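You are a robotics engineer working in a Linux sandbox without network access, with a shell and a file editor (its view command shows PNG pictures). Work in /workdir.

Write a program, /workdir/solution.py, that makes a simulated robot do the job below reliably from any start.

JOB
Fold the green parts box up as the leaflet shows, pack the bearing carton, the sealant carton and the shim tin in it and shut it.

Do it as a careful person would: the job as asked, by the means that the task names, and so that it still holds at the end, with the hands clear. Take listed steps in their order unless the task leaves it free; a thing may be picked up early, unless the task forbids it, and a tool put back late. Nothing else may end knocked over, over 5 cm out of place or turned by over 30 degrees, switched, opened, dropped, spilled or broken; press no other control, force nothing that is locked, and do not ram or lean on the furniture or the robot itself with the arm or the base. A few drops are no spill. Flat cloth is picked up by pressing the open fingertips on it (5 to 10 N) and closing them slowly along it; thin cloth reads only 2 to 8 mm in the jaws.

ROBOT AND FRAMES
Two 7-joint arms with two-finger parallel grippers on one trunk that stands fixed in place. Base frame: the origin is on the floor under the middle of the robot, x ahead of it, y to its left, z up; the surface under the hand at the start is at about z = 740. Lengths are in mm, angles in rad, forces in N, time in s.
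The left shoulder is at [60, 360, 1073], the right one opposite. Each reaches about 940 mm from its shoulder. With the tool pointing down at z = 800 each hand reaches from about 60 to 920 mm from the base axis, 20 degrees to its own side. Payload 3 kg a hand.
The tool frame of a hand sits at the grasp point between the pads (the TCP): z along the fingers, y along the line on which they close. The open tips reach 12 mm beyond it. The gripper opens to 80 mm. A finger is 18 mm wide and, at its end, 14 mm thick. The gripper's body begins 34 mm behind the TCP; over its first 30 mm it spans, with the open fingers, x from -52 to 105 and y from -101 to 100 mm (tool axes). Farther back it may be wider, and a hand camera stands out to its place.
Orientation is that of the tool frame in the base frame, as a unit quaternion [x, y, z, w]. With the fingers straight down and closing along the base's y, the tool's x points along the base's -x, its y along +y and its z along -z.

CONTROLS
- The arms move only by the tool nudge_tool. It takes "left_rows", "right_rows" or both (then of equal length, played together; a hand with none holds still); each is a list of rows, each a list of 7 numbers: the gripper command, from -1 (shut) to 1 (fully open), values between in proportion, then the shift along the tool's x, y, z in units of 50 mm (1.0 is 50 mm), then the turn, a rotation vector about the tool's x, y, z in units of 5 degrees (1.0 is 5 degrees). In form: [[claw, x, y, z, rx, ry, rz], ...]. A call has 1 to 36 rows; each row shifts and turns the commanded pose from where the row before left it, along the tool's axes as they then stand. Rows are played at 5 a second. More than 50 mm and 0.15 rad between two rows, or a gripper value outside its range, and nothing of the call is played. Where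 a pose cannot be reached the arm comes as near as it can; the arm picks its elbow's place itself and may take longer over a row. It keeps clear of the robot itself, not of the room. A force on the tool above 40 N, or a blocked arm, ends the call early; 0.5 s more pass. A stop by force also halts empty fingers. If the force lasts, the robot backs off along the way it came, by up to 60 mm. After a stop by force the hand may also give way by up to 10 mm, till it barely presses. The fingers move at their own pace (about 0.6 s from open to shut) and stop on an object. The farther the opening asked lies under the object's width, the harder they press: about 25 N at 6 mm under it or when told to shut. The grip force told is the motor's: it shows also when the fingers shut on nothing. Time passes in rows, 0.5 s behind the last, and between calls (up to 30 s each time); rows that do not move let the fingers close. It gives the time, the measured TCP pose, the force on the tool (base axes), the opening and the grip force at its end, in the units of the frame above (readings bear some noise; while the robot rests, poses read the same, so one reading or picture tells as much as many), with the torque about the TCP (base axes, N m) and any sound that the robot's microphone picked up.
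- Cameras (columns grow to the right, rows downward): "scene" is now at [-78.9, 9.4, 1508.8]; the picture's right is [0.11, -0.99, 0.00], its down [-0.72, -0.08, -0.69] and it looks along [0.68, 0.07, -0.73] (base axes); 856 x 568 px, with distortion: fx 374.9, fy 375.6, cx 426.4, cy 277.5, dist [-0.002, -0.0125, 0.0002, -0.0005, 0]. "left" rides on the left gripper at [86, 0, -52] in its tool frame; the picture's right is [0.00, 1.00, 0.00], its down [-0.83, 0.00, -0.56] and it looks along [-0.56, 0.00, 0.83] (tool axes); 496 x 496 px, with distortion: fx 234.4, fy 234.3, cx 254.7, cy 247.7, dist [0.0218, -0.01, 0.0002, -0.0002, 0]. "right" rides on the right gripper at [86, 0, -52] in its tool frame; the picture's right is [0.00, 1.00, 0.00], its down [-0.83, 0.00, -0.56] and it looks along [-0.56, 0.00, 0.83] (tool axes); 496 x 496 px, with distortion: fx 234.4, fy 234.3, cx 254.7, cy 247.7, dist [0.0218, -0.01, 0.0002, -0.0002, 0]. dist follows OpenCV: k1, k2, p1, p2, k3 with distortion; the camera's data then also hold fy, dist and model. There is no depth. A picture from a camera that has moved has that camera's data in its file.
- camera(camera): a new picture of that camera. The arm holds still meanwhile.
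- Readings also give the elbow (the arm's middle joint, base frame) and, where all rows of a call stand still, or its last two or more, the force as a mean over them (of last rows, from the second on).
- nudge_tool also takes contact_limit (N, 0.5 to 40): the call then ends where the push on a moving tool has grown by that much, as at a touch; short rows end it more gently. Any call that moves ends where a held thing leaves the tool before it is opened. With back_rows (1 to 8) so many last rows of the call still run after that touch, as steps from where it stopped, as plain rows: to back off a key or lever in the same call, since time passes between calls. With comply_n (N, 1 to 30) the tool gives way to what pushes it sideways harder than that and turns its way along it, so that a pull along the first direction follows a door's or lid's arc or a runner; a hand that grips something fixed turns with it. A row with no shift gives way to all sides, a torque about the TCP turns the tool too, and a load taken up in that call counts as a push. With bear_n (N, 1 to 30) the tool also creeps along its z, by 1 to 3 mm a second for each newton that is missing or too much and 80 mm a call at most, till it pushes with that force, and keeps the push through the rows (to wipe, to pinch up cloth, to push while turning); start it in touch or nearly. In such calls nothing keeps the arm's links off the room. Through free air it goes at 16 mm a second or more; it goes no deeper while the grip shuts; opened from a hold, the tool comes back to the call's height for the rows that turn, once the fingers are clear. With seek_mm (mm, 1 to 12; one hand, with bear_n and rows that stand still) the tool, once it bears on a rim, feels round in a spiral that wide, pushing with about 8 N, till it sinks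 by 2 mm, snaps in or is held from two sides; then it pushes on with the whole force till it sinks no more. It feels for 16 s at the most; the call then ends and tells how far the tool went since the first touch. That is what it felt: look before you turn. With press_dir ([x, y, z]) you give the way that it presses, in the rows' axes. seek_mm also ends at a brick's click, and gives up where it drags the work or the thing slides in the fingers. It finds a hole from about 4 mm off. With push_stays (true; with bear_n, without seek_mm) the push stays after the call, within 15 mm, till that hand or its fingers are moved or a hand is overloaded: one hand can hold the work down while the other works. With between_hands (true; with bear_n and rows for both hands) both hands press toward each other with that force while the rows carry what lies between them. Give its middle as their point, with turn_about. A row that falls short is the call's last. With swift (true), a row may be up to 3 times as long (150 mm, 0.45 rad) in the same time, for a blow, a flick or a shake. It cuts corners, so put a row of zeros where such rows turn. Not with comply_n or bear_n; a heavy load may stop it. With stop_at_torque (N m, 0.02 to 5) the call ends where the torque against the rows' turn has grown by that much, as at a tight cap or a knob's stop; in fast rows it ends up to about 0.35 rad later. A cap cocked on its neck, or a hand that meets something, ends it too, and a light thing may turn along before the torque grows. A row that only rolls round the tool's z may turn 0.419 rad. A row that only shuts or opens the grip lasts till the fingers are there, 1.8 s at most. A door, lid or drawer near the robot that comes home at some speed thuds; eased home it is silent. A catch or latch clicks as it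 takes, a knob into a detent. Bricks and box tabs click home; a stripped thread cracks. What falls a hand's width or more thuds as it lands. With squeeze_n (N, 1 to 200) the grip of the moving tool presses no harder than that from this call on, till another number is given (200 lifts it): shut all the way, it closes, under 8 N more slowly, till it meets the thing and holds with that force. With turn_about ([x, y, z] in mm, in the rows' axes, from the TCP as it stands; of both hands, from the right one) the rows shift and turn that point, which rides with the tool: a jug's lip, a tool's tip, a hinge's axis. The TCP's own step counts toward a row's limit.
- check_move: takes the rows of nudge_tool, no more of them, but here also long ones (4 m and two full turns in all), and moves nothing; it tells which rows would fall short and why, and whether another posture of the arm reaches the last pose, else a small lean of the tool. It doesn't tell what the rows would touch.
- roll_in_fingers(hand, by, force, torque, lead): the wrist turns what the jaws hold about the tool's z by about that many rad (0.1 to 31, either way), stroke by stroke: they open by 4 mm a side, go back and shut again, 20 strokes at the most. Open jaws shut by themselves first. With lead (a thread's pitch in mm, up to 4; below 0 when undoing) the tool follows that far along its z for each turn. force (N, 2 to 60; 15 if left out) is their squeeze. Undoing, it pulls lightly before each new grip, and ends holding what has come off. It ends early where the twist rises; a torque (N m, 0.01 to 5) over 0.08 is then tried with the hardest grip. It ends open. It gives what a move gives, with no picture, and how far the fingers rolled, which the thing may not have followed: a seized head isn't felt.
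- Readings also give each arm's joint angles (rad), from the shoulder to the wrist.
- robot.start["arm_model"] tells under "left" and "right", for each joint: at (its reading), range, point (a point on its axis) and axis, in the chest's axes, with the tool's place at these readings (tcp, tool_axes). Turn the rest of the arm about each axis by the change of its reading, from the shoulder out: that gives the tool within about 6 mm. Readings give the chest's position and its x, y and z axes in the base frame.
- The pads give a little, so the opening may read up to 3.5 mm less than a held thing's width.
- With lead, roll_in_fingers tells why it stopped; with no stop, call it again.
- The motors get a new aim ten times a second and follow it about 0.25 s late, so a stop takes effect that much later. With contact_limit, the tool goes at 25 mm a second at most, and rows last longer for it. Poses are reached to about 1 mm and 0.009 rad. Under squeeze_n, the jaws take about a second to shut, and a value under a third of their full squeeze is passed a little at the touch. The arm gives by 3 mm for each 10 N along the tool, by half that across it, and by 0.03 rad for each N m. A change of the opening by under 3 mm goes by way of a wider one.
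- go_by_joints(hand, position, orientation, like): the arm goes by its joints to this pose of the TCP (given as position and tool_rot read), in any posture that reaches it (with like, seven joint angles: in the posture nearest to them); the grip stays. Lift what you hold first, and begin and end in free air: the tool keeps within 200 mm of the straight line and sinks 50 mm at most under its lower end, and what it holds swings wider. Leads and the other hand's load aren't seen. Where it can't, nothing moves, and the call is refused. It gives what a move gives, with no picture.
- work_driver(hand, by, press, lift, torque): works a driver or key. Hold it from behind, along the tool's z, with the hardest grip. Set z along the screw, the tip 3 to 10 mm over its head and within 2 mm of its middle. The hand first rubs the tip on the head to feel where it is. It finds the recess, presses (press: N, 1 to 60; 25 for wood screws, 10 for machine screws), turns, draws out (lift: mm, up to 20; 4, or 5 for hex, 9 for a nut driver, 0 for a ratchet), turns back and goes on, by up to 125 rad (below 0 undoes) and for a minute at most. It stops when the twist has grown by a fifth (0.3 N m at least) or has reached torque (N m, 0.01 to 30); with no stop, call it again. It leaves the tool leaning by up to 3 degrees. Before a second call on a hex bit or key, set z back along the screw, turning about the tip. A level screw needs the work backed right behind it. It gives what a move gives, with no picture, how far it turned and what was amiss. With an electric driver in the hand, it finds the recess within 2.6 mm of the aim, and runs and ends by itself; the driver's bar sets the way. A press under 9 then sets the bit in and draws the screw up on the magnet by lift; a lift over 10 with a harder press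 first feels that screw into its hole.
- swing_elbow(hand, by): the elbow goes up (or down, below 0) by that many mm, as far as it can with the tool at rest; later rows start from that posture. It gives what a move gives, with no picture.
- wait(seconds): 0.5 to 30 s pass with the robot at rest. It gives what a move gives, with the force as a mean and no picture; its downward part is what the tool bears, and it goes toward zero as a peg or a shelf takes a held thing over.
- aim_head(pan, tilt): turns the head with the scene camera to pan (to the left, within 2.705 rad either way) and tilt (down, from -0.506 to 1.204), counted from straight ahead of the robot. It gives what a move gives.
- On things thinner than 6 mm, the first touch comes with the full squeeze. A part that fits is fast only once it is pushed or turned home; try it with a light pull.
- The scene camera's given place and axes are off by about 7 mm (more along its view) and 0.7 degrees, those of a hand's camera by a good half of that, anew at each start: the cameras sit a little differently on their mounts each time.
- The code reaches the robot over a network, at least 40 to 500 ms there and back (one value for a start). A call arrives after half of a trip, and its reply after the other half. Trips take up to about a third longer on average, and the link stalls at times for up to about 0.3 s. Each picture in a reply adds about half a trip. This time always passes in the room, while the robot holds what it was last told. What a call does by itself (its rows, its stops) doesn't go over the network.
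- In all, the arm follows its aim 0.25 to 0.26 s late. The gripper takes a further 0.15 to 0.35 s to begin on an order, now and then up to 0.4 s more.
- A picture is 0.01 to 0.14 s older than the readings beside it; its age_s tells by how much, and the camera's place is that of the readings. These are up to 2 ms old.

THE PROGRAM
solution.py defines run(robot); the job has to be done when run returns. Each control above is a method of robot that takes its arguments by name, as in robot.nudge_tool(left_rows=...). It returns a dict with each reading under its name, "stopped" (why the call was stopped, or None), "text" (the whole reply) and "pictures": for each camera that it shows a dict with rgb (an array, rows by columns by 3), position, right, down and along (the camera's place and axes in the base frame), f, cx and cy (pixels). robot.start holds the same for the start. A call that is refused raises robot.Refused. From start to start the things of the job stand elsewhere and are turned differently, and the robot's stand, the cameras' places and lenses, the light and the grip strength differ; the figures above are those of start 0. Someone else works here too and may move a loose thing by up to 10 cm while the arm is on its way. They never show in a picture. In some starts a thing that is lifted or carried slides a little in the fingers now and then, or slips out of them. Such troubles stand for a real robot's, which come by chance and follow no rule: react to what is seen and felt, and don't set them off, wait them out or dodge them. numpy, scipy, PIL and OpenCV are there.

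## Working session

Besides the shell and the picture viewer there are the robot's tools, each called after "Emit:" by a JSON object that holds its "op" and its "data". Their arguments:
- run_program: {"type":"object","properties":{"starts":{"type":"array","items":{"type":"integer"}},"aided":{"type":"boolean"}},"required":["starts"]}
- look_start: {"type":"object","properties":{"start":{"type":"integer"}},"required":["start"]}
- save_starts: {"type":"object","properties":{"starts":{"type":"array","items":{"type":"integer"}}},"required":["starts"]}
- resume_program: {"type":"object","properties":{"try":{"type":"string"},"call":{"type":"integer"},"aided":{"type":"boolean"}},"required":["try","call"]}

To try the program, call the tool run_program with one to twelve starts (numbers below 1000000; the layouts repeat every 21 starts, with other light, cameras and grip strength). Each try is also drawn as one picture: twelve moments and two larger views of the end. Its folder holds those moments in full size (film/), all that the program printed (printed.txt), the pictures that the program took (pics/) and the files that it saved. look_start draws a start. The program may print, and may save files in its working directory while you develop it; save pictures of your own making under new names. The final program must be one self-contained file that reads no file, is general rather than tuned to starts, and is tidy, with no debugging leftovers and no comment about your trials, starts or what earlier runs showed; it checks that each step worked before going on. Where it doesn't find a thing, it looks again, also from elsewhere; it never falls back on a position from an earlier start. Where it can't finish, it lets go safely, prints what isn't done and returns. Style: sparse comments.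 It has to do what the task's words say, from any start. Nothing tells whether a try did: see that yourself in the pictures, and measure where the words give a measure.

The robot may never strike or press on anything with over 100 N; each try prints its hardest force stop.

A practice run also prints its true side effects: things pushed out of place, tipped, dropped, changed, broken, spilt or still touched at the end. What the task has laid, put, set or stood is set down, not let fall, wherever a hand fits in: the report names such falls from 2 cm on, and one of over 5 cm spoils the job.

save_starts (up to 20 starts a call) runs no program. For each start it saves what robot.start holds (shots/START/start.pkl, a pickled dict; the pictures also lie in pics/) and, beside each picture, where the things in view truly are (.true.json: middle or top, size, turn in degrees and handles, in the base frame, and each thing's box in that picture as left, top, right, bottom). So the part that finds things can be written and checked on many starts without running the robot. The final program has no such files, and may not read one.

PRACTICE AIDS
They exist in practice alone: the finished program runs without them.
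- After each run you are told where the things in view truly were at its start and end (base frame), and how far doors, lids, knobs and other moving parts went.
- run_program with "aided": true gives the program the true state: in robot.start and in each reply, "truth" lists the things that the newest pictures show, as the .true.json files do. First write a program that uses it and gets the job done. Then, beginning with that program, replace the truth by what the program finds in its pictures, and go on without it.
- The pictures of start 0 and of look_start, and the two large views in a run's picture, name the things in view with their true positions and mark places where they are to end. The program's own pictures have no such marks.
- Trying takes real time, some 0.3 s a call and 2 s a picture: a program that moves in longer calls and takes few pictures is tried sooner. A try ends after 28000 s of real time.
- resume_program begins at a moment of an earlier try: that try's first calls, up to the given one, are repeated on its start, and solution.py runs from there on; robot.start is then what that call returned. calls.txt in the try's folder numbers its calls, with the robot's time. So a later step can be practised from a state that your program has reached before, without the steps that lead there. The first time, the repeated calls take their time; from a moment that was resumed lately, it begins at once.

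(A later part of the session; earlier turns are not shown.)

```bash
cd /workdir; cat src/b_see.py; cat tmp/mock.py
```

```text
def mirrored(half):
    return half + [(-u, v) for u, v in half[::-1]]


def cut_pattern():
    """The flat blank. For each panel: its parent, a point on its crease, the way it runs from there, its outline."""
    panels = {
        'floor': (None, (0, 0), (0, 1), mirrored([(91.5, -96.5), (91.5, 96.5)])),
        'front': ('floor', (0, -96.5), (0, -1), mirrored([(92.5, -96.5), (92.5, -149.5)])),
        'top': ('front', (0, -149.5), (0, -1), mirrored([(88.5, -149.5), (88.5, -156.2)])),
        'inner': ('top', (0, -156.2), (0, -1), mirrored([(87.2, -156.2), (87.2, -207.6), (66, -207.6), (66, -210.6), (34, -210.6), (34, -207.6)])),
        'back': ('floor', (0, 96.5), (0, 1), mirrored([(92.5, 96.5), (92.5, 149.6)])),
        'lid': ('back', (0, 149.6), (0, 1), mirrored([(87.4, 149.6), (87.4, 332.5)])),
        'flap': ('lid', (0, 332.5), (0, 1), mirrored([(82, 332.5), (70, 376.6)])),
    }
    for su in (-1, 1):
        panels['side', su] = ('floor', (su * 91.5, 0), (su, 0), [(su * u, v) for u, v in ((91.5, -93), (144.1, -93), (144.1, 93), (91.5, 93))])
        wing = (87.4, 156), (102.4, 161), (117.4, 178), (131.4, 206), (131.4, 308), (87.4, 325)
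        panels['wing', su] = ('lid', (su * 87.4, 0), (su, 0), [(su * u, v) for u, v in wing])
        for sv in (-1, 1):
            ear = (95, 93), (142.3, 93), (142.3, 134), (131.7, 153.2), (95, 153.2)
            panels['ear', su, sv] = (('side', su), (0, sv * 93), (0, sv), [(su * u, sv * v) for u, v in ear])
    return panels


class Card:
    """The blank as hinged panels. A state is x, y, yaw and then each crease's angle."""
    PANELS = cut_pattern()
    NAMES = list(PANELS)

    def __init__(self):
        self.planes, samples = [], []
        for k, (_, crease, way, outline) in enumerate(self.PANELS.values()):
            outline = np.array(outline, float)
            self.planes.append(ConvexHull(outline).equations)
            sense = np.sign(cv2.contourArea(outline.astype(np.float32), True))
            for a, b in zip(outline, np.roll(outline, -1, axis=0)):
                length = np.linalg.norm(b - a)
                along = (b - a) / length
                out = sense * vec(along[1], -along[0])
                for t in np.linspace(2.5, length - 2.5, int(length / 5)) * (length > 10):
                    p = a + t * along
                    samples += [(k, (*p, z), (*along, 0), (*out, 0), (0, 0, z - 1.5), not self.covers(p + 0.5 * out)) for z in (0, 3)] if length > 10 else []
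        self.panel, self.point, self.along, self.out, self.face, self.cut = map(np.array, zip(*samples))

    def covers(self, p):
        return any(cv2.pointPolygonTest(np.float32(outline), tuple(p), False) > 0 for *_, outline in self.PANELS.values())

    def place(self, state):
        Rs, ts = [turn(UP, state[2]).as_matrix()], [vec(*state[:2], TABLE)]
        for (parent, crease, way, _), angle in zip(list(self.PANELS.values())[1:], state[3:]):
            k, R, pivot = self.NAMES.index(parent), turn((way[1], -way[0], 0), angle).as_matrix(), vec(*crease, 1.5)
            Rs.append(Rs[k] @ R)
            ts.append(ts[k] + Rs[k] @ (pivot - R @ pivot))
        return np.array(Rs), np.array(ts)

    def points(self, state, pick, offset=0):
        Rs, ts = self.place(state)
        return np.einsum('nij,nj->ni', Rs[self.panel[pick]], self.point[pick] + offset) + ts[self.panel[pick]]

    def visible(self, state, view, pick, anywhere=False):
        """Those of the picked rim points at which the camera should see the green end."""
        Rs, ts = self.place(state)
        eyes = np.einsum('kji,kj->ki', Rs, view.position - ts)
        sight = eyes[self.panel[pick]] - self.point[pick]
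        span = np.linalg.norm(sight, axis=1)
        facing = (sight * self.face[pick]).sum(axis=1) > 0.1 * span
        cut_shows = self.cut[pick] & (3 * view.picture['f'] * (sight * self.out[pick]).sum(axis=1) > 0.8 * span ** 2)
        pick, cut_shows = pick[facing], cut_shows[facing]

        def met(offset, nearest):
            P, hits = self.points(state, pick, offset), np.zeros(len(pick), bool)
            for k, (R, t, eye, planes) in enumerate(zip(Rs, ts, eyes, self.planes)):
                Q = (P - t) @ R
                share = (1.5 - Q[:, 2]) / (eye[2] - Q[:, 2] + 1e-9)
                hit = Q[:, :2] + share[:, None] * (eye[:2] - Q[:, :2])
                hits |= (self.panel[pick] != k) & (share > nearest) & (share < 1) & ((hit @ planes[:, :2].T + planes[:, 2]).max(axis=1) < 1.5)
            return hits
        out = self.out[pick]
        bare = ~met(3.5 * out, -np.inf) | (cut_shows & ~met(2 * out - self.face[pick], -0.002))
        return pick[bare & ~met(0, 0.002) & (anywhere | view.shows(self.points(state, pick)))]


class View:
    def __init__(self, camera, picture, mount):
        self.camera, self.picture, self.mount = camera, picture, mount
        self.position = vec(*picture['position'])
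        self.axes = np.array([picture[k] for k in ('right', 'down', 'along')], float)
        self.rgb = cv2.GaussianBlur(np.float32(picture['rgb']), (0, 0), 0.7)
        # Hues are measured against the bench's wood, so that light and colour cast drop out.
        r, g, b = cv2.split(np.log(self.rgb + 8))
        warm, yellow = r - g, g - b
        wood = (warm > 0.02) & (warm < 0.45) & (yellow > 0.15) & (yellow < 0.7)
        warm0, yellow0, light0 = [np.median(c[wood]) for c in (warm, yellow, g)] if wood.mean() > 0.02 else (0.15, 0.27, 5)
        warm, yellow, light = warm - warm0, yellow - yellow0, g - light0

        def over(*terms):
            return np.clip(0.5 + 6 * np.minimum.reduce(terms), 0, 1)
        self.green = np.clip(np.minimum((-warm - 0.12) / 0.3, (yellow + 0.3) / 0.15), 0, 1)
        orange = np.maximum(over(warm - 0.25, yellow - 0.02), over(warm - 0.11, yellow + 0.2 - 0.33 * warm, warm - yellow - 0.06))
        self.colours = {'orange': orange, 'red': over(warm - 0.16, 0.3 * warm - yellow - 0.21), 'blue': over(-warm - 0.2, -yellow - 0.38),
                        'white': over(-yellow - 0.12, 0.3 - np.abs(warm + 0.14), light + 0.5)}

    def rays(self, P):
        c = Rot.from_rotvec(np.radians(self.mount[3:])).apply((P - self.position) @ self.axes.T - self.mount[:3])
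        return np.clip(c[:, :2] / np.maximum(c[:, 2:], 1e-3), -2, 2)

    def pixels(self, P):
        pic, (x, y) = self.picture, self.rays(P).T
        k1, k2, p1, p2, k3 = pic.get('dist', (0,) * 5)
        r = x * x + y * y
        s = 1 + r * (k1 + r * (k2 + r * k3))
        return np.stack([pic['f'] * (x * s + 2 * p1 * x * y + p2 * (r + 2 * x * x)) + pic['cx'],
                         pic.get('fy', pic['f']) * (y * s + p1 * (r + 2 * y * y) + 2 * p2 * x * y) + pic['cy']], axis=1)

    def shows(self, P):
        """Within the picture and, for a hand's camera, not behind the open fingers."""
        (x, y), q = self.rays(P).T, self.pixels(P)
        inside = (q > 4).all(axis=1) & (q < vec(*self.green.shape[::-1]) - 5).all(axis=1) & (np.hypot(x, y) < 1.5)
        return inside & ((self.camera == 'scene') | (y < np.interp(np.abs(x), [0.32, 0.34, 0.68, 1.1], [0.88, 0.26, 0.26, 0.6])))

    def sample(self, image, q):
        return map_coordinates(image, [q[..., 1], q[..., 0]], order=1, mode='nearest')

    def border(self, q, normal, window):
        """How far along each normal the green ends (pixels); nan where it doesn't within the window."""
        steps = np.arange(-window - 2, window + 2.1, 0.5)
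        line = q[:, None] + steps[:, None] * normal[:, None]
        green, tint = self.sample(self.green, line), self.sample(self.rgb[..., 1] - self.rgb[..., 0], line)
        drop = (tint[:, :-2] - tint[:, 2:])[:, 3:-3]
        ends = (green[:, :-8] > 0.6) & (np.minimum(green[:, 6:-2], green[:, 8:]) < 0.4)
        ends &= (drop >= np.roll(drop, 1, axis=1)) & (drop >= np.roll(drop, -1, axis=1)) & (drop > 1.5)
        ends[:, [0, -1]] = False
        i, rows = np.argmin(np.where(ends, np.abs(steps[4:-4]), np.inf), axis=1), np.arange(len(q))
        a, b, c = drop[rows, i - 1], drop[rows, i], drop[rows, (i + 1) % drop.shape[1]]
        return np.where(ends[rows, i], steps[4:-4][i] + 0.25 * (a - c) / np.minimum(a - 2 * b + c, -1e-6), np.nan)


class BoxFinder:
    """Fits the hinged panels to the rims of the green in the pictures."""

    def __init__(self):
        self.card = Card()
        self.state = np.zeros(2 + len(Card.NAMES))

    def index(self, name):
        return 2 + Card.NAMES.index(name)

    def __getitem__(self, name):
        return self.state[self.index(name)]

    def __setitem__(self, name, angle):
        self.state[self.index(name)] = angle

    def match(self, state, view, window, pick=None):
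        card = self.card
        pick = card.visible(state, view, np.arange(len(card.cut)) if pick is None else pick)
        q = view.pixels(card.points(state, pick))
        along = view.pixels(card.points(state, pick, card.along[pick])) - q
        normal = np.stack([along[:, 1], -along[:, 0]], axis=1) / np.linalg.norm(along, axis=1, keepdims=True)
        normal *= np.sign(((view.pixels(card.points(state, pick, card.out[pick])) - q) * normal).sum(axis=1, keepdims=True))
        return pick, q, normal, view.border(q, normal, window)

    def search(self, views, reach, step, spin, turn_step):
        """Try a grid of places and turns for the one with green just inside the rims and none just outside."""
        card, state = self.card, self.state
        centre = Frame(*state[:3]).point(0, 85)
        shifts = np.array([(x, y, 0) for x, y in product(np.arange(-reach, reach + 1, step), repeat=2)], float)
        spins = np.arange(-spin, spin + 0.1, turn_step)
        score = np.zeros((len(spins), len(shifts)))
        for view in views:
            pick = card.visible(state, view, np.arange(len(card.cut)), anywhere=True)[::3]
            for sign, (i, angle) in product((1, -1), enumerate(spins)):
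                P = turn(UP, angle).apply(card.points(state, pick, -sign * (step * 0.7 + 2) * card.out[pick]) - centre) + centre
                q = view.pixels((P + shifts[:, None]).reshape(-1, 3))
                score[i] += sign * view.sample(view.green, q).reshape(len(shifts), -1).sum(axis=1)
        i, j = np.unravel_index(score.argmax(), score.shape)
        state[:2] = (centre + shifts[j] + turn(UP, spins[i]).apply(Frame(*state[:3]).origin - centre))[:2]
        state[2] += spins[i]

    def swing(self, views, names, options):
        """Set these creases to that of the options which the rims beyond them agree with best."""
        card, ks = self.card, [self.index(name) for name in names]
        state = self.state.copy()
        state[ks] += 10
        rim = np.flatnonzero(np.linalg.norm(card.points(state, slice(None)) - card.points(self.state, slice(None)), axis=1) > 1.5)
        options, scores = [self.state[ks], *options], []
        for state[ks] in options:
            scores.append(sum(np.nan_to_num(1 - (self.match(state, v, 3, rim)[3] / 3.5) ** 2, nan=-0.6).sum() for v in views))
        scores[0] += 3
        self.state[ks] = options[int(np.argmax(scores))]

    def refine(self, views, windows=(7, 4, 3, 3), mounts=()):
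        """Least squares on the state, and on the cameras' mounts if these are given. Returns the share of the rim that fits."""
        n = len(self.state)
        x = prior = np.concatenate([self.state, np.zeros(6 * len(mounts))])
        spread = np.array([50, 50, 20] + [2.5 if abs(self[k]) > 0.5 and k != 'top' else 0.01 for k in Card.NAMES[1:]] + [3, 3, 3, 0.4, 0.4, 0.4] * len(mounts))
        for window in windows:
            matches = []
            for view in views:
                pick, q, normal, off = self.match(x[:n], view, window)
                ok = np.isfinite(off)
                matches.append((view, pick[ok], q[ok] + off[ok, None] * normal[ok], normal[ok]))

            def errors(x):
                for mount, values in zip(mounts, x[n:].reshape(-1, 6)):
                    mount[:] = values
                P = self.card.points(x[:n], slice(None))
                return np.concatenate([((v.pixels(P[pick]) - q) * normal).sum(axis=1) for v, pick, q, normal in matches] + [(x - prior) / spread])
            x = least_squares(errors, x, bounds=(prior - 4 * spread, prior + 4 * spread), loss='soft_l1', f_scale=0.7, x_scale=spread, max_nfev=7).x
            errors(x)
        self.state = x[:n]
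        seen = np.concatenate([np.abs(self.match(self.state, view, 2)[3]) < 1.4 for view in views])
        return seen.mean() if len(seen) > 40 else 0


THINGS = {'bearing carton': ((52, 52, 19), 'blue'), 'sealant carton': ((115, 32, 21), 'orange'), 'shim tin': ((53, 53, 19), 'red')}
BENCH = np.stack(np.meshgrid(np.arange(440, 1100, 4.0), np.arange(-520, 760, 4.0), [TABLE], indexing='ij'), axis=-1)[:, :, 0]


def from_above(view, image, height=0):
    """The image laid onto a level plane over the bench; nan where the view doesn't reach."""
    P = BENCH.reshape(-1, 3) + height * UP
    return np.where(view.shows(P), view.sample(image, view.pixels(P)), np.nan).reshape(BENCH.shape[:2])


def outline(name, margin, n=28):
    """Points round a thing's top; for the tin, round its label."""
    ring = np.stack([cosd(np.arange(n) * 360 / n), sind(np.arange(n) * 360 / n)], axis=1)
    if name == 'shim tin':
        return ring * (22 + margin)
    return ring / np.abs(ring).max(axis=1, keepdims=True) * (vec(*THINGS[name][0][:2]) / 2 + margin)


def likeness(view, name, poses, margin):
    """How well the thing's colours fill its top and end at its rim, for each (x, y, floor, yaw, pitch, roll); 1 at best."""
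    (_, _, height), colour = THINGS[name]
    own = view.colours[colour]
    body = own if name == 'shim tin' else np.maximum(own, view.colours['white'])
    axes = Rot.from_euler('ZYX', poses[:, 3:], degrees=True).inv().as_matrix()

    def read(image, points, z):
        P = (np.insert(points, 2, z - height / 2, axis=1) @ axes + poses[:, None, :3] + (TABLE + height / 2) * UP).reshape(-1, 3)
        return np.where(view.shows(P), view.sample(image, view.pixels(P)), 0.4 * (image is body)).reshape(len(poses), -1)
    inner, outer = outline(name, -margin), outline(name, margin)
    beyond = np.minimum(read(body, outer, 0), read(body, outer, height))
    filled = np.mean([read(body, inner, z) for z in ([height, height, 3] if name == 'sealant carton' else [height])], axis=(0, 2))
    tint = read(own, np.concatenate([inner * 0.5, inner * 0.85]), height).mean(axis=1)
    return (filled - beyond.mean(axis=1)) * np.minimum(tint / 0.2, 1)


def find_thing(view, name, floor=0):
    """(likeness, x, y, floor, yaw) of the best match in this view for the thing lying flat."""
    (length, width, height), colour = THINGS[name]
    tinted = cv2.blur(np.nan_to_num(from_above(view, view.colours[colour], floor + height)), (9, 9)) > 0.12
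    yaws = [0] if name == 'shim tin' else np.arange(0, 90 if length == width else 180, 12)
    seeds = np.array([(x, y, floor, yaw, 0, 0) for x, y, _ in BENCH[::2, ::2][tinted[::2, ::2]] for yaw in yaws])
    steps = np.array(list(product(range(-4, 5), range(-4, 5), [0], range(-4, 5) if len(yaws) > 1 else [0], [0], [0])))
    found = [(0, 0, 0, 0, 0)]
    if len(seeds):
        scores = np.concatenate([likeness(view, name, part, 5) for part in np.array_split(seeds, len(seeds) // 4000 + 1)])
        while len(found) < 4 and scores.max() > 0.3:
            best = seeds[scores.argmax()]
            scores[np.linalg.norm(seeds[:, :2] - best[:2], axis=1) < 40] = 0
            for shift, spin, margin in ((3, 3, 4), (1, 1.5, 2)):
                poses = best + steps * (shift, shift, 0, spin, 0, 0)
                fine, wide = likeness(view, name, poses, margin), likeness(view, name, poses, 3.5)
                best = np.average(poses, axis=0, weights=np.exp(40 * (fine + wide - (fine + wide).max())))
            found.append((wide.max(), *best[:4]))
    return max(found)


def survey_thing(views, name):
    """The same from several views, for a thing that may lean or lie on another."""
    def agreement(poses, margin):
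        return np.sort([likeness(view, name, poses, margin) for view in views], axis=0)[-3:].mean(axis=0)
    draw, found = np.random.default_rng(0), []
    for _, x, y, _, yaw in sorted(find_thing(view, name, floor) for view in views for floor in (0, 24))[-3:]:
        pose, spread = vec(x, y, 12, yaw, 0, 0), np.diag(vec(14, 14, 12, 10, 16, 12) ** 2)
        for margin in (6, 6, 5, 5, 4, 3, 2.5, 2.5):
            poses = draw.multivariate_normal(pose, spread, 900)
            best = poses[np.argsort(agreement(poses, margin))[-50:]]
            pose, spread = best.mean(axis=0), 2 * np.cov(best.T)
        found.append((agreement(pose[None], 3.5)[0], *pose[:4]))
    return max(found)


def room_map(views, box):
    """How far each spot of the bench is from anything big and white or green that isn't the blank: the leaflets."""
    maps = np.array([from_above(v, np.maximum(v.colours['white'], v.green)) for v in views])
    solid = np.nansum(maps, axis=0) > 0.5 * np.maximum(np.isfinite(maps).sum(axis=0), 1)
    u, v, _ = box.local(BENCH.reshape(-1, 3)).T
    solid &= ((np.abs(u) > 160) | (v < -225) | (v > 392)).reshape(solid.shape) & (BENCH[..., 0] > 800)
    _, labels, stats, _ = cv2.connectedComponentsWithStats(cv2.morphologyEx(np.uint8(solid), cv2.MORPH_OPEN, np.ones((7, 7))))
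    return 4 * cv2.distanceTransform(np.uint8((labels == 0) | (stats[labels, 4] < 300)), cv2.DIST_L2, 3).clip(0, 500)


class Eyes:
    def __init__(self, robot):
        self.robot = robot
        self.mounts = {camera: np.zeros(6) for camera in (*HANDS, 'scene')}

    def views(self, *cameras):
        return [View(c, self.robot.camera(camera=c)['pictures'][c], self.mounts[c]) for c in cameras]
from lib import *
exec(''.join(open('/workdir/src/'+f).read() for f in ('c_fold.py','d_pack.py','m_main.py')))
def SHOW(*a): pass
import inspect,kin,os
GAP=os.environ.get('GAP'); CACHE={}; GAPS={}
class Rob:
    class Refused(Exception): pass
    def __init__(s,i):
        s.i=i; T=truth(i); s.T=T; s.t=0; s.calls=0; s.bad=set(); s.moves=[]
        s.P={'left':(vec(480,293,998),DOWN),'right':(vec(648,-197,1003),DOWN)}; s.w={'left':80,'right':80}; s.f={h:[0,0,0] for h in HANDS}
        s.items={n:[*T[n]['centre'][:2],T[n]['yaw']] for n in THINGS}; s.held=None; s.start=s.rep()
    def rep(s,**k):
        r=dict(text='',stopped=None,t=s.t,**k)
        for h in HANDS: r.update({h+'_position':s.P[h][0].tolist(),h+'_tool_rot':s.P[h][1].as_quat().tolist(),h+'_grip_width':s.w[h],h+'_force':s.f[h],h+'_joint angles':[0]*7})
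        return r
    def check(s,k,names):
        P=dict(s.P); n=len(k.get('left_rows') or k.get('right_rows'))
        for i in range(n):
            for h in HANDS:
                if k.get(h+'_rows'):
                    r=k[h+'_rows'][i]; p,R=P[h]; P[h]=(p+R.apply(vec(*r[1:4])*50),R*Rot.from_rotvec(np.radians(vec(*r[4:])*5)))
            if np.linalg.norm(P['left'][0]-P['right'][0])>420 or (i%2 and i<n-1): continue
            S=[]
            for h in HANDS:
                key=(h,*np.round(P[h][0]/3),*np.round(P[h][1].as_rotvec()*40))
                if key not in CACHE: CACHE[key]=kin.spheres(h,kin.ik(h,*P[h],0.2)[0])
                S.append(CACHE[key])
            a,b=S; g=(np.linalg.norm(a[:,None,:3]-b[None,:,:3],axis=2)-a[:,None,3]-b[None,:,3]).min()
            who=tuple([x for x in names if x not in('play','go','fly','must','shift','<lambda>','achieve','stay','grip')][:3])
            GAPS[who]=min(GAPS.get(who,(999,)),(g,s.calls,i,str(P['left'][0]),str(P['right'][0])))
    def wait(s,seconds): s.t+=seconds; return s.rep(heard='click, click')
    def nudge_tool(s,**k):
        s.calls+=1; names=[f.function for f in inspect.stack()[1:9]]
        if GAP: s.check(k,names)
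        for h in HANDS:
            rows=k.get(h+'_rows')
            if not rows: continue
            assert 1<=len(rows)<=36; n=len(rows)
            for r in rows:
                assert np.linalg.norm(r[1:4])<=1 and np.radians(np.linalg.norm(r[4:])*5)<=0.15 and -1<=r[0]<=1,(r,names)
                p,R=s.P[h]; s.P[h]=(p+R.apply(vec(*r[1:4])*50),R*Rot.from_rotvec(np.radians(vec(*r[4:])*5)))
                p,R=s.P[h]; axis=R.apply(UP); d=np.append(SHOULDER[h],1073)-(p-207*axis); al=d@axis
                e=np.hypot(al,np.linalg.norm(d-al*axis)-88)-719
                roll=wrap(yaw_and_lean(h,R)[0]-np.degrees(np.arctan2(-d[1],-d[0]))-(45 if h=='right' else -45))
                who=[x for x in names if x not in('play','go','fly','must','shift','<lambda>','achieve','stay','grip')][:2]
                if e>0 or abs(roll)>158: s.bad.add((h[0],*who,'reach' if e>0 else 'roll'))
            s.w[h]=(r[0]+1)*40
            s.f[h]=[0,0,k['bear_n']] if k.get('push_stays') else [0,0,35] if 'lean_on' in names else [0,0,0]
            if r[0]==-1:
                if 'take' in names and not s.held:
                    nm=min(s.items,key=lambda n:np.linalg.norm(s.items[n][:2]-p[:2])); it=s.items[nm]
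                    s.held=(h,nm,R.inv().apply(vec(*it[:2],750)-p),it[2]-yaw_and_lean(h,R)[0],R,it[2]); s.moves.append(h[0]+nm[2]+'%.0f'%np.linalg.norm(yaw_and_lean(h,R)[1]))
                if s.held and s.held[0]==h:
                    s.w[h]=THINGS[s.held[1]][0][1]; s.items[s.held[1]]=[*(p+R.apply(s.held[2]))[:2],s.held[5]+np.degrees((R*s.held[4].inv()).as_rotvec()[2])]
                if 'drag' in names or 'lock_front' in names: s.w[h]=9
                if 'raise_back' in names and h=='left': s.w[h]=2.5
            elif s.held and s.held[0]==h: s.held=None
        s.t+=n*0.2+1
        return s.rep()
def fb(self):
    r=self.arms.robot; b=r.T['green parts box']; self.fit.state[:3]=*b['centre'][:2],b['yaw']
    return [view(p) for p in sorted(glob.glob(f'shots/{r.i}/pics/*.png')) if 'scene' not in p]
Folder.find_blank=fb
Eyes.views=lambda self,*c:[None]*len(c)
BoxFinder.search=BoxFinder.swing=lambda *a:None; BoxFinder.refine=lambda *a:1
def sight(self,view,name,least=0):
    it=self.arms.robot.items[name]; self.things[name]=thing_at(name,*it,3*self.in_tray(vec(*it[:2],740))); return True
Packer.sight=sight
for i in map(int,sys.argv[1:]) if sys.argv[1:] else range(20):
    r=Rob(i); t=time.time(); print(i,end=' '); run(r); print('   ',r.calls,int(r.t),'%.0fs'%(time.time()-t),r.moves,sorted(r.bad))
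for k,g in GAPS.items():
    if g[0]<20: print(k,int(g[0]),*g[1:])
```

```bash
cd /workdir; cat src/c_fold.py | head -260
```

```text
FINGER = np.array([(x, y * max(14, 14 - (z + 7) * 2 / 3), z) for x in (-9, 9) for y in (-1, 1) for z in np.arange(TIP, -26, -2)])
BLANK_PLACE = Frame(640, 130, -2)
TRAY_PLACE = Frame(640, -35, -3)


class Pusher:
    """Poses of the shut fingers at a crease: r is measured outward from it, z up from the table."""

    def __init__(self, origin, out, along, R, drift=0):
        self.origin, self.out, self.along, self.R, self.drift = origin, out, along, R, drift

    def pose(self, r, z, roll=15, skew=0, corner=1):
        Q = turn(np.cross(UP, self.along), roll) * turn(np.cross(self.along, self.out), skew)
        side = corner * 14 * self.along
        return self.origin + r * self.out + z * UP + side - Q.apply(side - 9 * self.out - TIP * UP), Q * self.R, 0

    def on_flap(self, length, angle):
        r = length - 10
        if angle < 75:
            p, R, _ = self.pose(length * cosd(angle) - 2, length * sind(angle) - 12)
        else:
            p, R, _ = self.pose(r * cosd(angle), 1.5 + r * sind(angle) - 1.5 * cosd(angle))
        return p + np.interp(angle, [55, 90], [0, self.drift]) * self.along, R, 0


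def arc(start, end, step=7):
    return np.linspace(start, end, int(abs(end - start) / step) + 2)[1:]


def between(a, b, t):
    return Frame(*(a.origin + t * (b.origin - a.origin))[:2], a.yaw + t * (b.yaw - a.yaw))


class Folder:
    """Sees and folds the box."""

    def __init__(self, arms, eyes):
        self.arms, self.eyes = arms, eyes
        self.fit = BoxFinder()

    @property
    def box(self):
        return Frame(*self.fit.state[:3])

    def find_blank(self):
        """Find the flat blank, and calibrate both hand cameras on it from three sides. Returns those views."""
        arms, eyes, fit = self.arms, self.eyes, self.fit
        for attempt in range(3):
            if attempt:
                arms.fly({h: (vec(500, s * (200 + 120 * attempt), 1040), attitude(0), 80) for h, s in zip(HANDS, (1, -1))})
            for mount in eyes.mounts.values():
                mount[:] = 0
            views = eyes.views('scene', *HANDS)
            fit.state[:3] = 700, 200, 0
            fit.search(views, 260 + 60 * attempt, 20, 42 + 24 * attempt, 6)
            fit.search(views, 18, 6, 6, 2)
            lid, front = np.minimum(self.box.point(-20, 240), (660, 560, TABLE)), np.minimum(self.box.point(-20, -150), (660, 80, TABLE))
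            views = []
            for yaw, height in ((0, 230), (80, 160), (150, 200)):
                arms.fly({'left': (lid + height * UP, attitude(-yaw), 80), 'right': (front + height * UP, attitude(yaw), 80)}, slack=40)
                views += eyes.views(*HANDS)
            fit.search(views, 18, 6, 6, 2)
            if fit.refine(views, (16, 11, 7, 5, 4, 3), [eyes.mounts[h] for h in HANDS]) > 0.7:
                return views
        raise Trouble('the flat box was not found')

    def look(self, *creases):
        """Measure the box's place and angles; the named creases may have turned far."""
        fit, tall = self.fit, self.fit['back'] > 0.5 or 'lid' in creases
        known = fit.state.copy()
        for attempt in range(3):
            fit.state = known.copy()
            spots = [('left', (-140, 200, 290), 0), ('right', (-140, -110, 290), 0)] if tall else [('left', (0, 235, 220), -90), ('right', (0, -110, 220), 90)]
            self.part()
            for hand, (u, v, z), yaw in spots[::-1] if self.box.local(self.arms.aim['right'][0])[1] > 50 else spots:
                p = drawn_in(hand, self.box.point(u + 20 * attempt, v, z + 35 * attempt))
                with suppress(Miss):
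                    self.arms.fly({hand: (p, self.box.tool(yaw), 80)}, z - 30, 40)
            views = self.eyes.views(*HANDS)
            if attempt:
                fit.search(views + self.eyes.views('scene'), 140, 14, 30, 5)
            if self.measure(views, creases) > 0.6:
                return
        raise Trouble('the box is no longer seen as it should be')

    def part(self):
        """Take the lifted hands apart, so that they can rise and turn freely."""
        aim = self.arms.aim
        short = 270 - (aim['left'][0] - aim['right'][0])[1]
        if short > 10:
            self.arms.play({h: [(aim[h][0] + vec(0, short * share, 0), aim[h][1])] for h, share in zip(HANDS, (0.3, -0.7))}, free=True)

    def measure(self, views, creases):
        fit = self.fit
        for _ in range(2):
            fit.search(views, 24, 6, 10, 2)
            fit.refine(views, (7, 4))
            for name in creases:
                if name == 'inner':
                    fit.swing(views, ('front', 'top', 'inner'), [(90, 89, 91), (35, 17, 6), *product(range(30, 75, 4), (30, 55), (45, 60, 75))])
                elif name == 'front':
                    fit.swing(views, ('front', 'top', 'inner'), [(0, 0, 0), *product(range(3, 75, 3), [17], [6])])
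                elif name == 'lid':
                    fit.swing(views, ('back', 'lid'), [(a, b - a) for a, b in product(range(0, 91, 6), range(0, 184, 3)) if -7 < b - a < min(2 * a, 97)])
                else:
                    fit.swing(views, [name], np.arange(-20 if name[0] == 'ear' else 0, 125, 5))
            quality = fit.refine(views, (5, 3, 3))
            if quality > 0.8:
                break
        return quality

    def back_off(self):
        arms = self.arms
        for hand in HANDS:
            if arms.width[hand] < 1.5 < arms.opening(hand):
                arms.grip(hand, 40)
            arms.shift(hand, max(TABLE + 130 - arms.aim[hand][0][2], 20) * UP, free=True)

    def achieve(self, what, done, act, *creases, tries=6):
        """Act and look, till it is done."""
        for _ in range(tries):
            if done():
                return
            try:
                act()
            except Miss:
                self.back_off()
            self.look(*creases)
        if not done():
            raise Trouble(what + ' did not work')

    def near(self, place, distance, spin):
        return np.linalg.norm(self.box.origin - place.origin) < distance and abs(self.box.yaw - place.yaw) < spin

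    def hold(self, hand, u, v, R, force=28, draw=0.1):
        """Pin the card to the table with the fingertips."""
        arms, drop = self.arms, tip_drop(R)
        arms.fly({hand: (self.box.point(u, v, drop + 12), R, 0)})
        p = self.box.point(u, v, drop + 1.5)
        arms.go(hand, p, R, step=2.7)
        # The arm gives outward under load; drawing it in cancels that.
        path = [(p + draw * force * inward(hand, p) * min(i / 4, 1), R) for i in range(9)]
        arms.play({hand: path}, press=-UP, bear_n=force, push_stays=True)
        if arms.force(hand)[2] < force / 2:
            raise Miss

    def let_go(self, hand):
        p, R = self.arms.aim[hand]
        if not self.arms.play({hand: [(p + 15 * UP, R), (p + 95 * UP, R)]}, free=True):
            self.arms.go(hand, p + 95 * UP, R, free=True)

    def prise(self, hand, pusher, length, height, force):
        """Lift a flat flap by its edge: one corner of the fingertip starts it, the other steps under."""
        arms = self.arms
        arms.fly({hand: pusher.pose(length + 7, 8, 0, 5, -1)})
        arms.play({hand: [pusher.pose(length + 6, 2, 0, 5, -1)]}, step=3, free=True)
        for _ in range(3):
            arms.must({hand: [pusher.pose(length + 5, 0, 0, 5, -1), pusher.pose(length, 0, 0, 5, -1)]}, step=2.5)
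            if not arms.rides_high(hand, 1):
                break

        def reach(z):
            return np.sqrt(length ** 2 - z ** 2)
        path = [pusher.pose(length, 0, 0, 5, -1)] * 6
        path += [pusher.pose(reach(z), z, np.degrees(np.arcsin(z / 28)), 5, -1) for z in np.linspace(0, 7.2, 7)[1:]]
        path += [pusher.pose(reach(7.2), 7.2, 15, skew, -1) for skew in (2.5, 0)]
        path += [pusher.pose(reach(7.2), 0, 15, skew) for skew in (-2.5, -5)]
        path += [pusher.pose(reach(z), z - 7.2, 15, -5) for z in np.linspace(9, height, 16)]
        self.bear_along(hand, pusher, path, force)

    def heave(self, hand, pusher, length, start, end, force, under=1.5):
        """Take a flap that stands a little off the table further up, with the finger well under its edge."""
        arms = self.arms
        clear = (arms.aim[hand][0] - pusher.pose(length + 4, 0)[0]) @ pusher.out
        arms.play({hand: [(arms.aim[hand][0] - min(clear, 0) * pusher.out, arms.aim[hand][1])]}, step=8, free=True)
        arms.play({hand: [pusher.pose(length + 4, under + 4), pusher.pose(length + 2, under)]}, step=8, free=True)
        path = [pusher.pose(length * cosd(a), under + length * (sind(a) - sind(start))) for a in np.linspace(start, end, 20)]
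        arms.play({hand: path[:1]}, step=2)
        self.bear_along(hand, pusher, path[:1] * 6 + path[1:], force)

    def bear_along(self, hand, pusher, path, force):
        self.arms.play({hand: path}, press=-pusher.out, bear_n=force)
        if (path[-1][0] - self.arms.pose(hand)[0]) @ pusher.out > 32:
            raise Miss

    def lift_flap(self, hand, pusher, length, angle):
        """Bring a flap up to about 55 degrees, or the finger to one that stands so already."""
        if angle < 9:
            self.prise(hand, pusher, length, 0.66 * length, 8.5)
        else:
            self.arms.fly({hand: pusher.pose(length + 6, 20)})
        if angle < 42:
            self.heave(hand, pusher, length, max(angle - 3, 14), 55, 6.8)

    def fold_flap(self, hand, pusher, length, angle, top):
        """Card springs back to about 0.6 of its bend, so the flap is held well past upright for a while."""
        arms = self.arms
        self.lift_flap(hand, pusher, length, angle)
        arms.play({hand: [pusher.on_flap(length, a) for a in arc(56, top)]}, step=12)
        arms.wait(7)
        arms.play({hand: [pusher.on_flap(length, a) for a in arc(top, 75, 10)] + [pusher.on_flap(length, 50)]})
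        arms.shift(hand, 55 * UP, free=True)

    def carry(self):
        """Take the blank by its two ends and slide it to where both hands reach all of it."""
        arms, box, goal = self.arms, self.box, BLANK_PLACE

        def ends(box, gap, z):
            goals = {}
            for hand, u, v, yaw in (('left', 40, 386 + gap, -90), ('right', -40, -219 - gap, 90)):
                R = box.tool(yaw, -15)
                goals[hand] = (box.point(u, v, z + tip_drop(R)), R, 0)
            return goals
        arms.fly(ends(box, 9, 10))
        arms.play({h: [g] for h, g in ends(box, 9, 2).items()}, step=4, free=True)
        arms.play({h: [ends(box, 7, 0.2)[h], ends(box, -2.5, 0.2)[h]] for h in HANDS}, step=3)
        n = int(np.linalg.norm(goal.origin - box.origin) / 12 + abs(goal.yaw - box.yaw) / 2) + 2
        arms.must({h: [ends(between(box, goal, t), -2.5, 0.2)[h] for t in np.linspace(0, 1, n)[1:]] for h in HANDS})
        arms.play({h: [ends(goal, 5, 0.5)[h]] for h in HANDS}, step=3)
        self.fit.state[:3] = *goal.origin[:2], goal.yaw
        arms.play({h: [ends(goal, 8, 95)[h]] for h in HANDS}, free=True)

    def place_blank(self):
        self.achieve('sliding the blank into reach', lambda: self.near(BLANK_PLACE, 25, 9), self.carry)

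    def fold_side(self, su):
        self.place_blank()
        box, fit = self.box, self.fit
        hand, other = HANDS if su > 0 else HANDS[::-1]
        R = box.tool(-180 if su > 0 else 0)
        self.arms.fly({hand: (box.point(su * 160, su * 60, 110), R, 0)})
        if su > 0:
            self.hold(other, -30, -48, box.tool(0, 0, -20))
        else:
            self.hold(other, 30, 42, box.tool(-180, 14, 17), draw=0.16)
        self.fold_flap(hand, Pusher(box.point(su * 91.5, su * 25), box.way(su, 0), box.way(0, su), R, 20), 53, fit['side', su], 163)
        fit['side', su], fit['ear', su, 1], fit['ear', su, -1] = 87, -14, -14
        self.let_go(other)

    def fold_ear(self, hand, su, sv, top):
        box, arms = self.box, self.arms
        R = box.tool(0, 0, sv * 20)
        hull = (box.R.inv() * R).apply(FINGER)

        def at(angle, height, spare=0):
            finger = hull[hull[:, 2] + tip_drop(R) + min(height, 18) < 54]
            swing = turn(UP, su * sv * angle)
            out = swing.apply([su, 0, 0])
            p = vec(su * 91.5, sv * 93, height + tip_drop(R)) + 42 * swing.apply([0, sv, 0])
            return box.point(*(p + (1.5 + spare - (finger @ out).min()) * out)), R, 0
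        arms.fly({hand: at(-15, 14, 22)})
        arms.play({hand: [at(a, np.interp(a, [20, 100], [14, 18])) for a in arc(-15, top, 10)]}, contact_limit=10)
        arms.wait(4)
        path = [at(a, np.interp(a, [110, top], [14, 18])) for a in arc(top, 60, 10)]
        if sv < 0:
            # Bending the ear draws the side wall outward, so that is nudged upright again.
            path += [(box.point(su * u, v, 18 + tip_drop(R)), R) for u, v in ((114, -122), (114, -76), (103, -76), (99, -76), (99, -76), (110, -76))]
        arms.play({hand: path + [(path[-1][0] + 75 * UP, R)]}, step=14, free=True)
```

View /workdir/runs/067_start66/pics/001_scene.png

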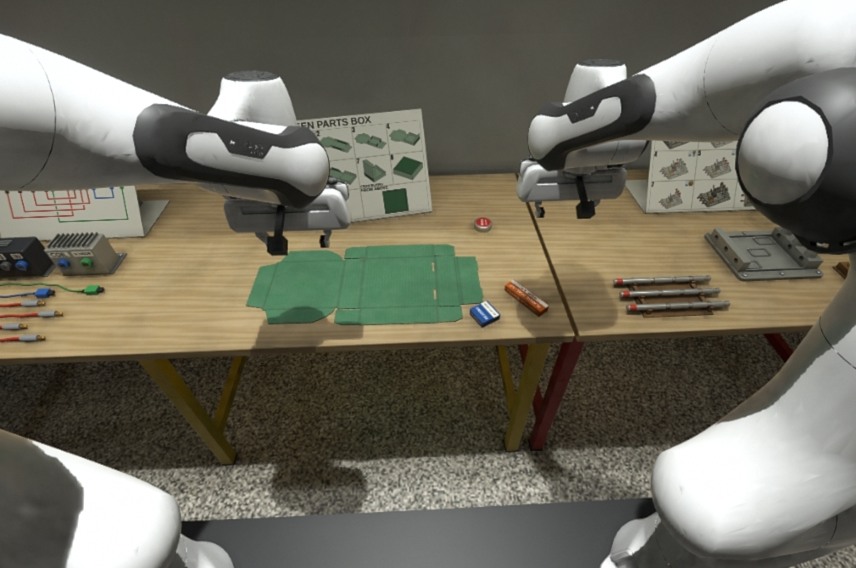

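```bash
cd /workdir; cat tmp/lib.py; sed -n 260,493p src/c_fold.py
```

```text
import json,glob,sys,time,pickle
sys.path.insert(0,'/workdir/tmp')
from mont import mont
exec(''.join(open('/workdir/src/'+f).read() for f in ('a_core.py','b_see.py')))
np.set_printoptions(precision=1,suppress=True,linewidth=200)
def pic(p):
    p=p.replace('.png',''); c=json.load(open(p+'.json')); c['rgb']=cv2.imread(p+'.png')[...,::-1].copy(); return c
def view(p,mounts=None):
    cam=p.replace('.png','').split('_')[-1]
    return View(cam,pic(p),mounts[cam] if mounts else np.zeros(6))
def truth(i):
    T={}
    for f in glob.glob(f'/workdir/shots/{i}/pics/*.true.json'):
        d=json.load(open(f)); d=d if isinstance(d,list) else d.get('things',d)
        for t in d: T[t['name']]=t
    return T
def draw(F,v,s=2,win=2):
    im=cv2.resize(v.picture['rgb'][...,::-1],None,fx=s,fy=s,interpolation=cv2.INTER_CUBIC)
    pick,q,n,off=F.match(F.state,v,win)
    for a,o in zip(q,off):
        cv2.circle(im,tuple(int(x) for x in (a+0.5)*s*16),22,(0,0,255) if not abs(o)<1.3 else (255,0,255) if abs(o)>0.6 else (0,255,255),-1,cv2.LINE_AA,4)
    return im
def load(p):
    d=pickle.load(open(p,'rb')); M={}
    d['views']=[View(c,{**q,'rgb':cv2.imdecode(q['rgb'],1)},M.setdefault(c,m)) for c,q,m in d['views']]; d['M']=M
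    return d
        arms.play({hand: path + [(path[-1][0] + 75 * UP, R)]}, step=14, free=True)
        self.fit['ear', su, sv] = 84

    def fold_ears(self, sv):
        self.place_blank()
        box = self.box
        hand, other = HANDS if sv > 0 else HANDS[::-1]
        self.arms.fly({hand: (box.point(0, sv * 150, 120), box.tool(0, 0, sv * 20), 0)})
        self.hold(other, 0, -180 if sv > 0 else 135, box.tool(sv * 90, 0, -sv * 10), 24)
        for su in (1, -1):
            if self.fit['ear', su, sv] < 72:
                self.fold_ear(hand, su, sv, 146)
        self.let_go(other)

    def raise_front(self):
        box, arms, fit = self.box, self.arms, self.fit
        arms.fly({'right': (box.point(0, -230, 110), box.tool(90), 0)})
        self.hold('left', 0, 50, box.tool(0), 22)
        pusher = Pusher(box.point(0, -96.5), box.way(0, -1), box.way(-1, 0), box.tool(90))
        if fit['front'] < 9:
            self.prise('right', pusher, 111, 72, 4)
        self.heave('right', pusher, 111, 13, 55, 3.5, 6)
        arms.play({'right': [pusher.pose(110 * cosd(a) - 1.5, 110 * sind(a) - 20) for a in arc(56, 102, 5)]})
        arms.play({'right': [pusher.pose(110 * cosd(a), 110 * sind(a) - 20) for a in arc(100, 45, 8)] + [pusher.pose(105, 100)]})
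        fit['front'], fit['top'], fit['inner'] = 40, 17, 6
        self.let_go('left')

    def astride(self, s, z, w=56, lean=0):
        """The right hand over the front wall: its inner pad stands s inside the crease, that fingertip z over the table."""
        R = self.box.tool(0, 0, -lean)
        return self.box.point(0, -96.5 + s, z) - R.apply([0, w / 2, TIP]), R, w

    def roll_front(self):
        """One finger rolls the inner wall over the ears, and the jaws draw both walls together."""
        arms, fit, at = self.arms, self.fit, self.astride
        arms.clicks = 0
        arms.fly({'right': at(-110, 100)})
        self.hold('left', 0, 125, self.box.tool(-90, 0, 12), 24)
        if fit['top'] + fit['inner'] < 60:
            path = [at(-105, 60)] + [at(108 * cosd(180 - a) - 16, 108 * sind(a) - 14) for a in arc(50, 90, 8)]
            path += [at(42 * cosd(a) - 10, 57 + 42 * sind(a)) for a in arc(80, 35, 10)] + [at(33, 72), at(40, 65), at(42, 58), at(39, 51), at(32, 44)]
        else:
            # The wall is hooked over already: the outer finger raises it first.
            path = [at(-70, 85, 76, 30), at(-20, 64, 76, 30), at(62, 78, 76, 30)] + [at(36, 63, 44, 30)] * 5 + [at(32, 44, 44)]
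        fit['front'], fit['top'], fit['inner'] = 50, 35, 60
        # Spiralling in keeps the narrow top steep, so that the tabs pass over the floor.
        arms.must({'right': path + [at(25, 38), at(19, 34), at(19, 34)]}, step=7)
        for s, z, w, narrower in ((23, 33, 56, 44), (22, 31, 44, 33), (21, 28, 33, 23), (15, 24, 23, 14)):
            arms.go('right', *at(s, z, w), step=5)
            if arms.grip('right', narrower) > max(narrower + 5, 26):
                raise Miss
        self.let_go('left')

    def lock_front(self):
        """With both walls pinched, the palm presses on their top till the tabs click home."""
        arms, fit, at = self.arms, self.fit, self.astride
        if fit['front'] < 80:
            self.roll_front()
        else:
            arms.fly({'right': at(22, 24, 36)})
        for z, squeeze in ((17, 8), (19, 16), (22, 200)):
            arms.go('right', at(3.5, z, 0)[0])
            if arms.grip('right', 0, squeeze) < 11:
                break
        else:
            raise Miss
        arms.grip('right', 0, 8)
        arms.go('right', at(3.5, 9, 0)[0], step=3)
        for force in (20, 30, 34, 35.5, 35.5, 35.5):
            arms.lean_on('right', force)
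            arms.wait(0.5 if force < 32 else 3)
            if arms.clicks >= 2:
                self.seat_front()
                break
        fit['front'], fit['top'], fit['inner'] = 90, 89, 91
        for su in (-1, 1):
            fit['side', su], fit['ear', su, -1] = 89.5, 90
        arms.go('right', at(3.5, 14, 0)[0], step=4)
        self.release_front(60)

    def seat_front(self):
        """The pinch holds the inner wall back, so the last of the way is pressed with the jaws loose."""
        arms = self.arms
        arms.go('right', self.astride(3.5, 14, 0)[0], step=4)
        arms.grip('right', 16)
        arms.go('right', self.astride(3.5, 9, 0)[0], step=3)
        for force in (25, 32, 34.5, 34.5):
            arms.lean_on('right', force)
            arms.wait(0.5 if force < 33 else 5)

    def release_front(self, width):
        self.arms.grip('right', width)
        self.arms.shift('right', 90 * UP, free=True)

    def drag(self):
        """Pull the tray by its front wall till the lid lies in reach of both hands."""
        box, arms, goal = self.box, self.arms, TRAY_PLACE
        arms.fly({'right': (box.point(0, -93, 75 + TIP), box.tool(0), 36)})
        arms.must({'right': [(box.point(0, -93, 22 + TIP), box.tool(0))]}, step=12, contact_limit=12)
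        if not 6 < arms.grip('right', 0) < 13:
            raise Miss
        arms.must({'right': [(goal.point(0, -93, 22 + TIP), goal.tool(0))]}, step=15)
        self.fit.state[:3] = *goal.origin[:2], goal.yaw
        self.release_front(44)

    def place_tray(self, distance=18):
        self.achieve('pulling the tray into reach', lambda: self.near(TRAY_PLACE, distance, 5.5), self.drag)

    def fold_wing(self, su):
        self.place_tray()
        box, angle = self.box, self.fit['wing', su]
        hand, other = HANDS if su > 0 else HANDS[::-1]
        R = box.tool(-180 if su > 0 else 0)
        self.arms.fly({'left': (box.point(100, 370, 130), box.tool(-180), 0)})
        if su > 0:
            self.hold(other, -48, 228, box.tool(0, -10, -21))
        else:
            self.arms.fly({'right': (box.point(-160, 150, 110), R, 0)})
            self.hold(other, 45, 285, box.tool(-180, 20, 20), draw=0.16)
        pusher = Pusher(box.point(su * 87.4, 256 + su * 24), box.way(su, 0), box.way(0, su), R, 10)
        self.fold_flap(hand, pusher, 44, angle, 160 if angle < 70 else 162)
        self.fit['wing', su] = 90
        self.let_go(other)

    def fold_tuck(self):
        """The flap is bent no further than needed: its spring is what holds the lid shut."""
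        self.place_tray()
        box, arms = self.box, self.arms
        arms.fly({'left': (box.point(0, 400, 110), box.tool(-90), 0)})
        self.hold('right', 0, 194, box.tool(0, 0, -20))
        pusher = Pusher(box.point(0, 332.5), box.way(0, 1), box.way(1, 0), box.tool(-90))
        self.lift_flap('left', pusher, 44.5, self.fit['flap'])
        R = box.tool(-90, 0, 12)

        def at(a):
            return box.point(0, 332.5 + 34 * cosd(a) + 1.5 * sind(a), 1.5 + 34 * sind(a)) - R.apply([-9, 0, TIP]), R, 0
        arms.play({'left': [pusher.on_flap(44.5, 68)] + [at(a) for a in arc(72, 112)]}, step=12)
        arms.wait(4)
        arms.play({'left': [at(a) for a in arc(112, 40, 10)]})
        arms.shift('left', 70 * UP, free=True)
        self.fit['flap'] = 65
        self.let_go('right')

    def hold_tray(self):
        """Press the tray down with the right palm across both side walls."""
        arms, R = self.arms, self.box.tool(90, 0, -15)
        p = self.box.point(0, -62, 54.5) - R.apply([20, 0, -34])
        arms.fly({'right': (p + 14 * UP, R, 0)})
        arms.go('right', p + 4 * UP, step=3)
        arms.touch('right', -8 * UP, 2)
        arms.stay('right', 9, press=-UP, bear_n=24, push_stays=True)

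    def raise_back(self):
        """Lift the lid by its flap, kept taut so that the back wall's crease gives and not the lid's."""
        box, arms, fit = self.box, self.arms, self.fit
        start, bend = fit['back'] + fit['lid'], fit['flap'] + 4

        def pinch(angle, r=30):
            span = np.interp(angle, [0, 25, 70], [236, 235.5, 234.8])
            flap = angle + min(bend, np.interp(angle, [0, 50, 91], [70, 56, 16]))
            way = vec(0, 96.5, 1.5) + span * vec(0, cosd(angle), sind(angle)) + r * vec(0, cosd(flap), sind(flap))
            return box.point(*way), box.tool(0, 0, 90 - flap)
        arms.fly({'left': (*pinch(start, 75), 32)}, 95 + 4 * start)
        self.hold_tray()
        arms.play({'left': [pinch(start)]}, step=10)
        if not 0.8 < arms.grip('left', 0) < 7:
            raise Miss
        arms.play({'left': [pinch(a) for a in arc(start, 91, 4)]})
        arms.wait(8)
        arms.play({'left': [pinch(a) for a in arc(91, 34, 4)]})
        arms.grip('left', 40)
        arms.play({'left': [pinch(34, 110)]}, free=True)
        fit['back'], fit['lid'] = 34, 0
        self.let_go('right')

    def fold(self):
        """Steps 2 to 7 of the leaflet."""
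        fit = self.fit
        self.place_blank()
        for su in (-1, 1):
            self.achieve('folding a side up', lambda: fit['side', su] > 80, lambda: self.fold_side(su), ('side', su))
        for sv in (1, -1):
            self.achieve('folding the ears in', lambda: min(fit['ear', su, sv] for su in (-1, 1)) >= 72, lambda: self.fold_ears(sv),
                         ('ear', -1, sv), ('ear', 1, sv))
        self.achieve('raising the front wall', lambda: fit['front'] > 28, self.raise_front, 'front')
        self.achieve('locking the front wall', lambda: fit['front'] > 83 and self.arms.clicks >= 2, self.lock_front, 'inner')
        for su in (-1, 1):
            self.achieve('folding a wing up', lambda: fit['wing', su] > 84, lambda: self.fold_wing(su), ('wing', su))
        self.achieve('folding the flap up', lambda: fit['flap'] > 52, self.fold_tuck, 'flap')
        self.achieve('raising the back wall', lambda: fit['back'] + fit['lid'] > 26, self.raise_back, 'lid', 'flap')

    def on_lid(self, angle, reach=None):
        """The open left hand with its nearer finger on the lid; angle 0 is flat open, 180 shut."""
        wall = min(angle - max(self.fit['lid'], 0) - 6, 90) if angle < 140 else 90
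        near = np.interp(angle, [150, 156, 162], [82.5, 78, 84]) / cosd(min(180 - angle, 89))
        reach = reach or min(np.interp(angle, [75, 100], [172, 155]), near)
        R = self.box.tool(0, 0, np.interp(angle, [45, 90], [35, 25]))
        normal = self.box.way(0, sind(angle), -cosd(angle))
        p = self.box.point(0, 96.5 + 53.1 * cosd(wall) + reach * cosd(angle), 1.5 + 53.1 * sind(wall) + reach * sind(angle))
        return p + (1.5 + max(0, -R.apply([0, 14, 0]) @ normal)) * normal - R.apply([0, -54, TIP]), R, 80

    def on_tuck(self, angle, tuck, reach):
        """The shut right fingers on the lid's flap."""
        R, way = self.box.tool(90, 0, -25), angle + tuck
        p = vec(0, 96.5, 54.6) + 183 * vec(0, cosd(angle), sind(angle)) + reach * vec(0, cosd(way), sind(way)) + 1.5 * vec(0, sind(way), -cosd(way))
        return self.box.point(*p) - R.apply([-9, 0, TIP]), R, 0

    def shut_lid(self):
        """The left hand swings the lid over and ends with a finger behind the back wall; the right tucks the flap in."""
        box, arms, fit, lid = self.box, self.arms, self.fit, self.on_lid
        start, aside = np.clip(fit['back'] + fit['lid'] - 12, 25, 150), (box.point(0, -185, 110), box.tool(90, 0, -25), 0)
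        arms.fly({'right': aside})
        arms.fly({'left': lid(start, 235 if start < 100 else None)}, 300)
        arms.play({'left': [lid(a) for a in (start, *arc(start, max(start, 110), 5))]}, step=15)
        arms.must({'left': [lid(a) for a in arc(max(start, 110), 162, 2)]}, contact_limit=8)
        if arms.rides_high('left', 1.5):
            arms.go('left', *lid(162))
        for tuck in (110, 114, 118):
            arms.play({'right': [self.on_tuck(162, a, np.interp(a, [60, 100], [32, 27])) for a in arc(-10, tuck, 8)]}, contact_limit=10)
            shares = np.linspace(0, 1, 10)[1:]
            arms.play({'left': [lid(162 + 11 * t) for t in shares], 'right': [self.on_tuck(162 + 7 * t, tuck, 27 - 5 * t) for t in shares]})
            arms.play({'right': [aside]}, step=15)
            down = any(arms.go('left', *lid(182), step=1.5, contact_limit=12) for _ in range(3))
            arms.wait(10)
            # A flap that has missed lies on the front wall and holds the lid up.
            if down and arms.force('left')[2] < 6.5:
                break
            arms.play({'left': [lid(a) for a in arc(178, 162, 4)]})
        p, R = arms.aim['left']
        arms.play({'left': [(p + box.way(0, 20, 80), R), (p + box.way(0, 150, 190), R)]}, step=20, free=True)
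        fit['back'], fit['lid'], fit['flap'] = 89, 92, 87

    def shut(self):
        self.achieve('shutting the lid', lambda: self.fit['back'] + self.fit['lid'] > 173, self.shut_lid, 'lid', tries=3)
```

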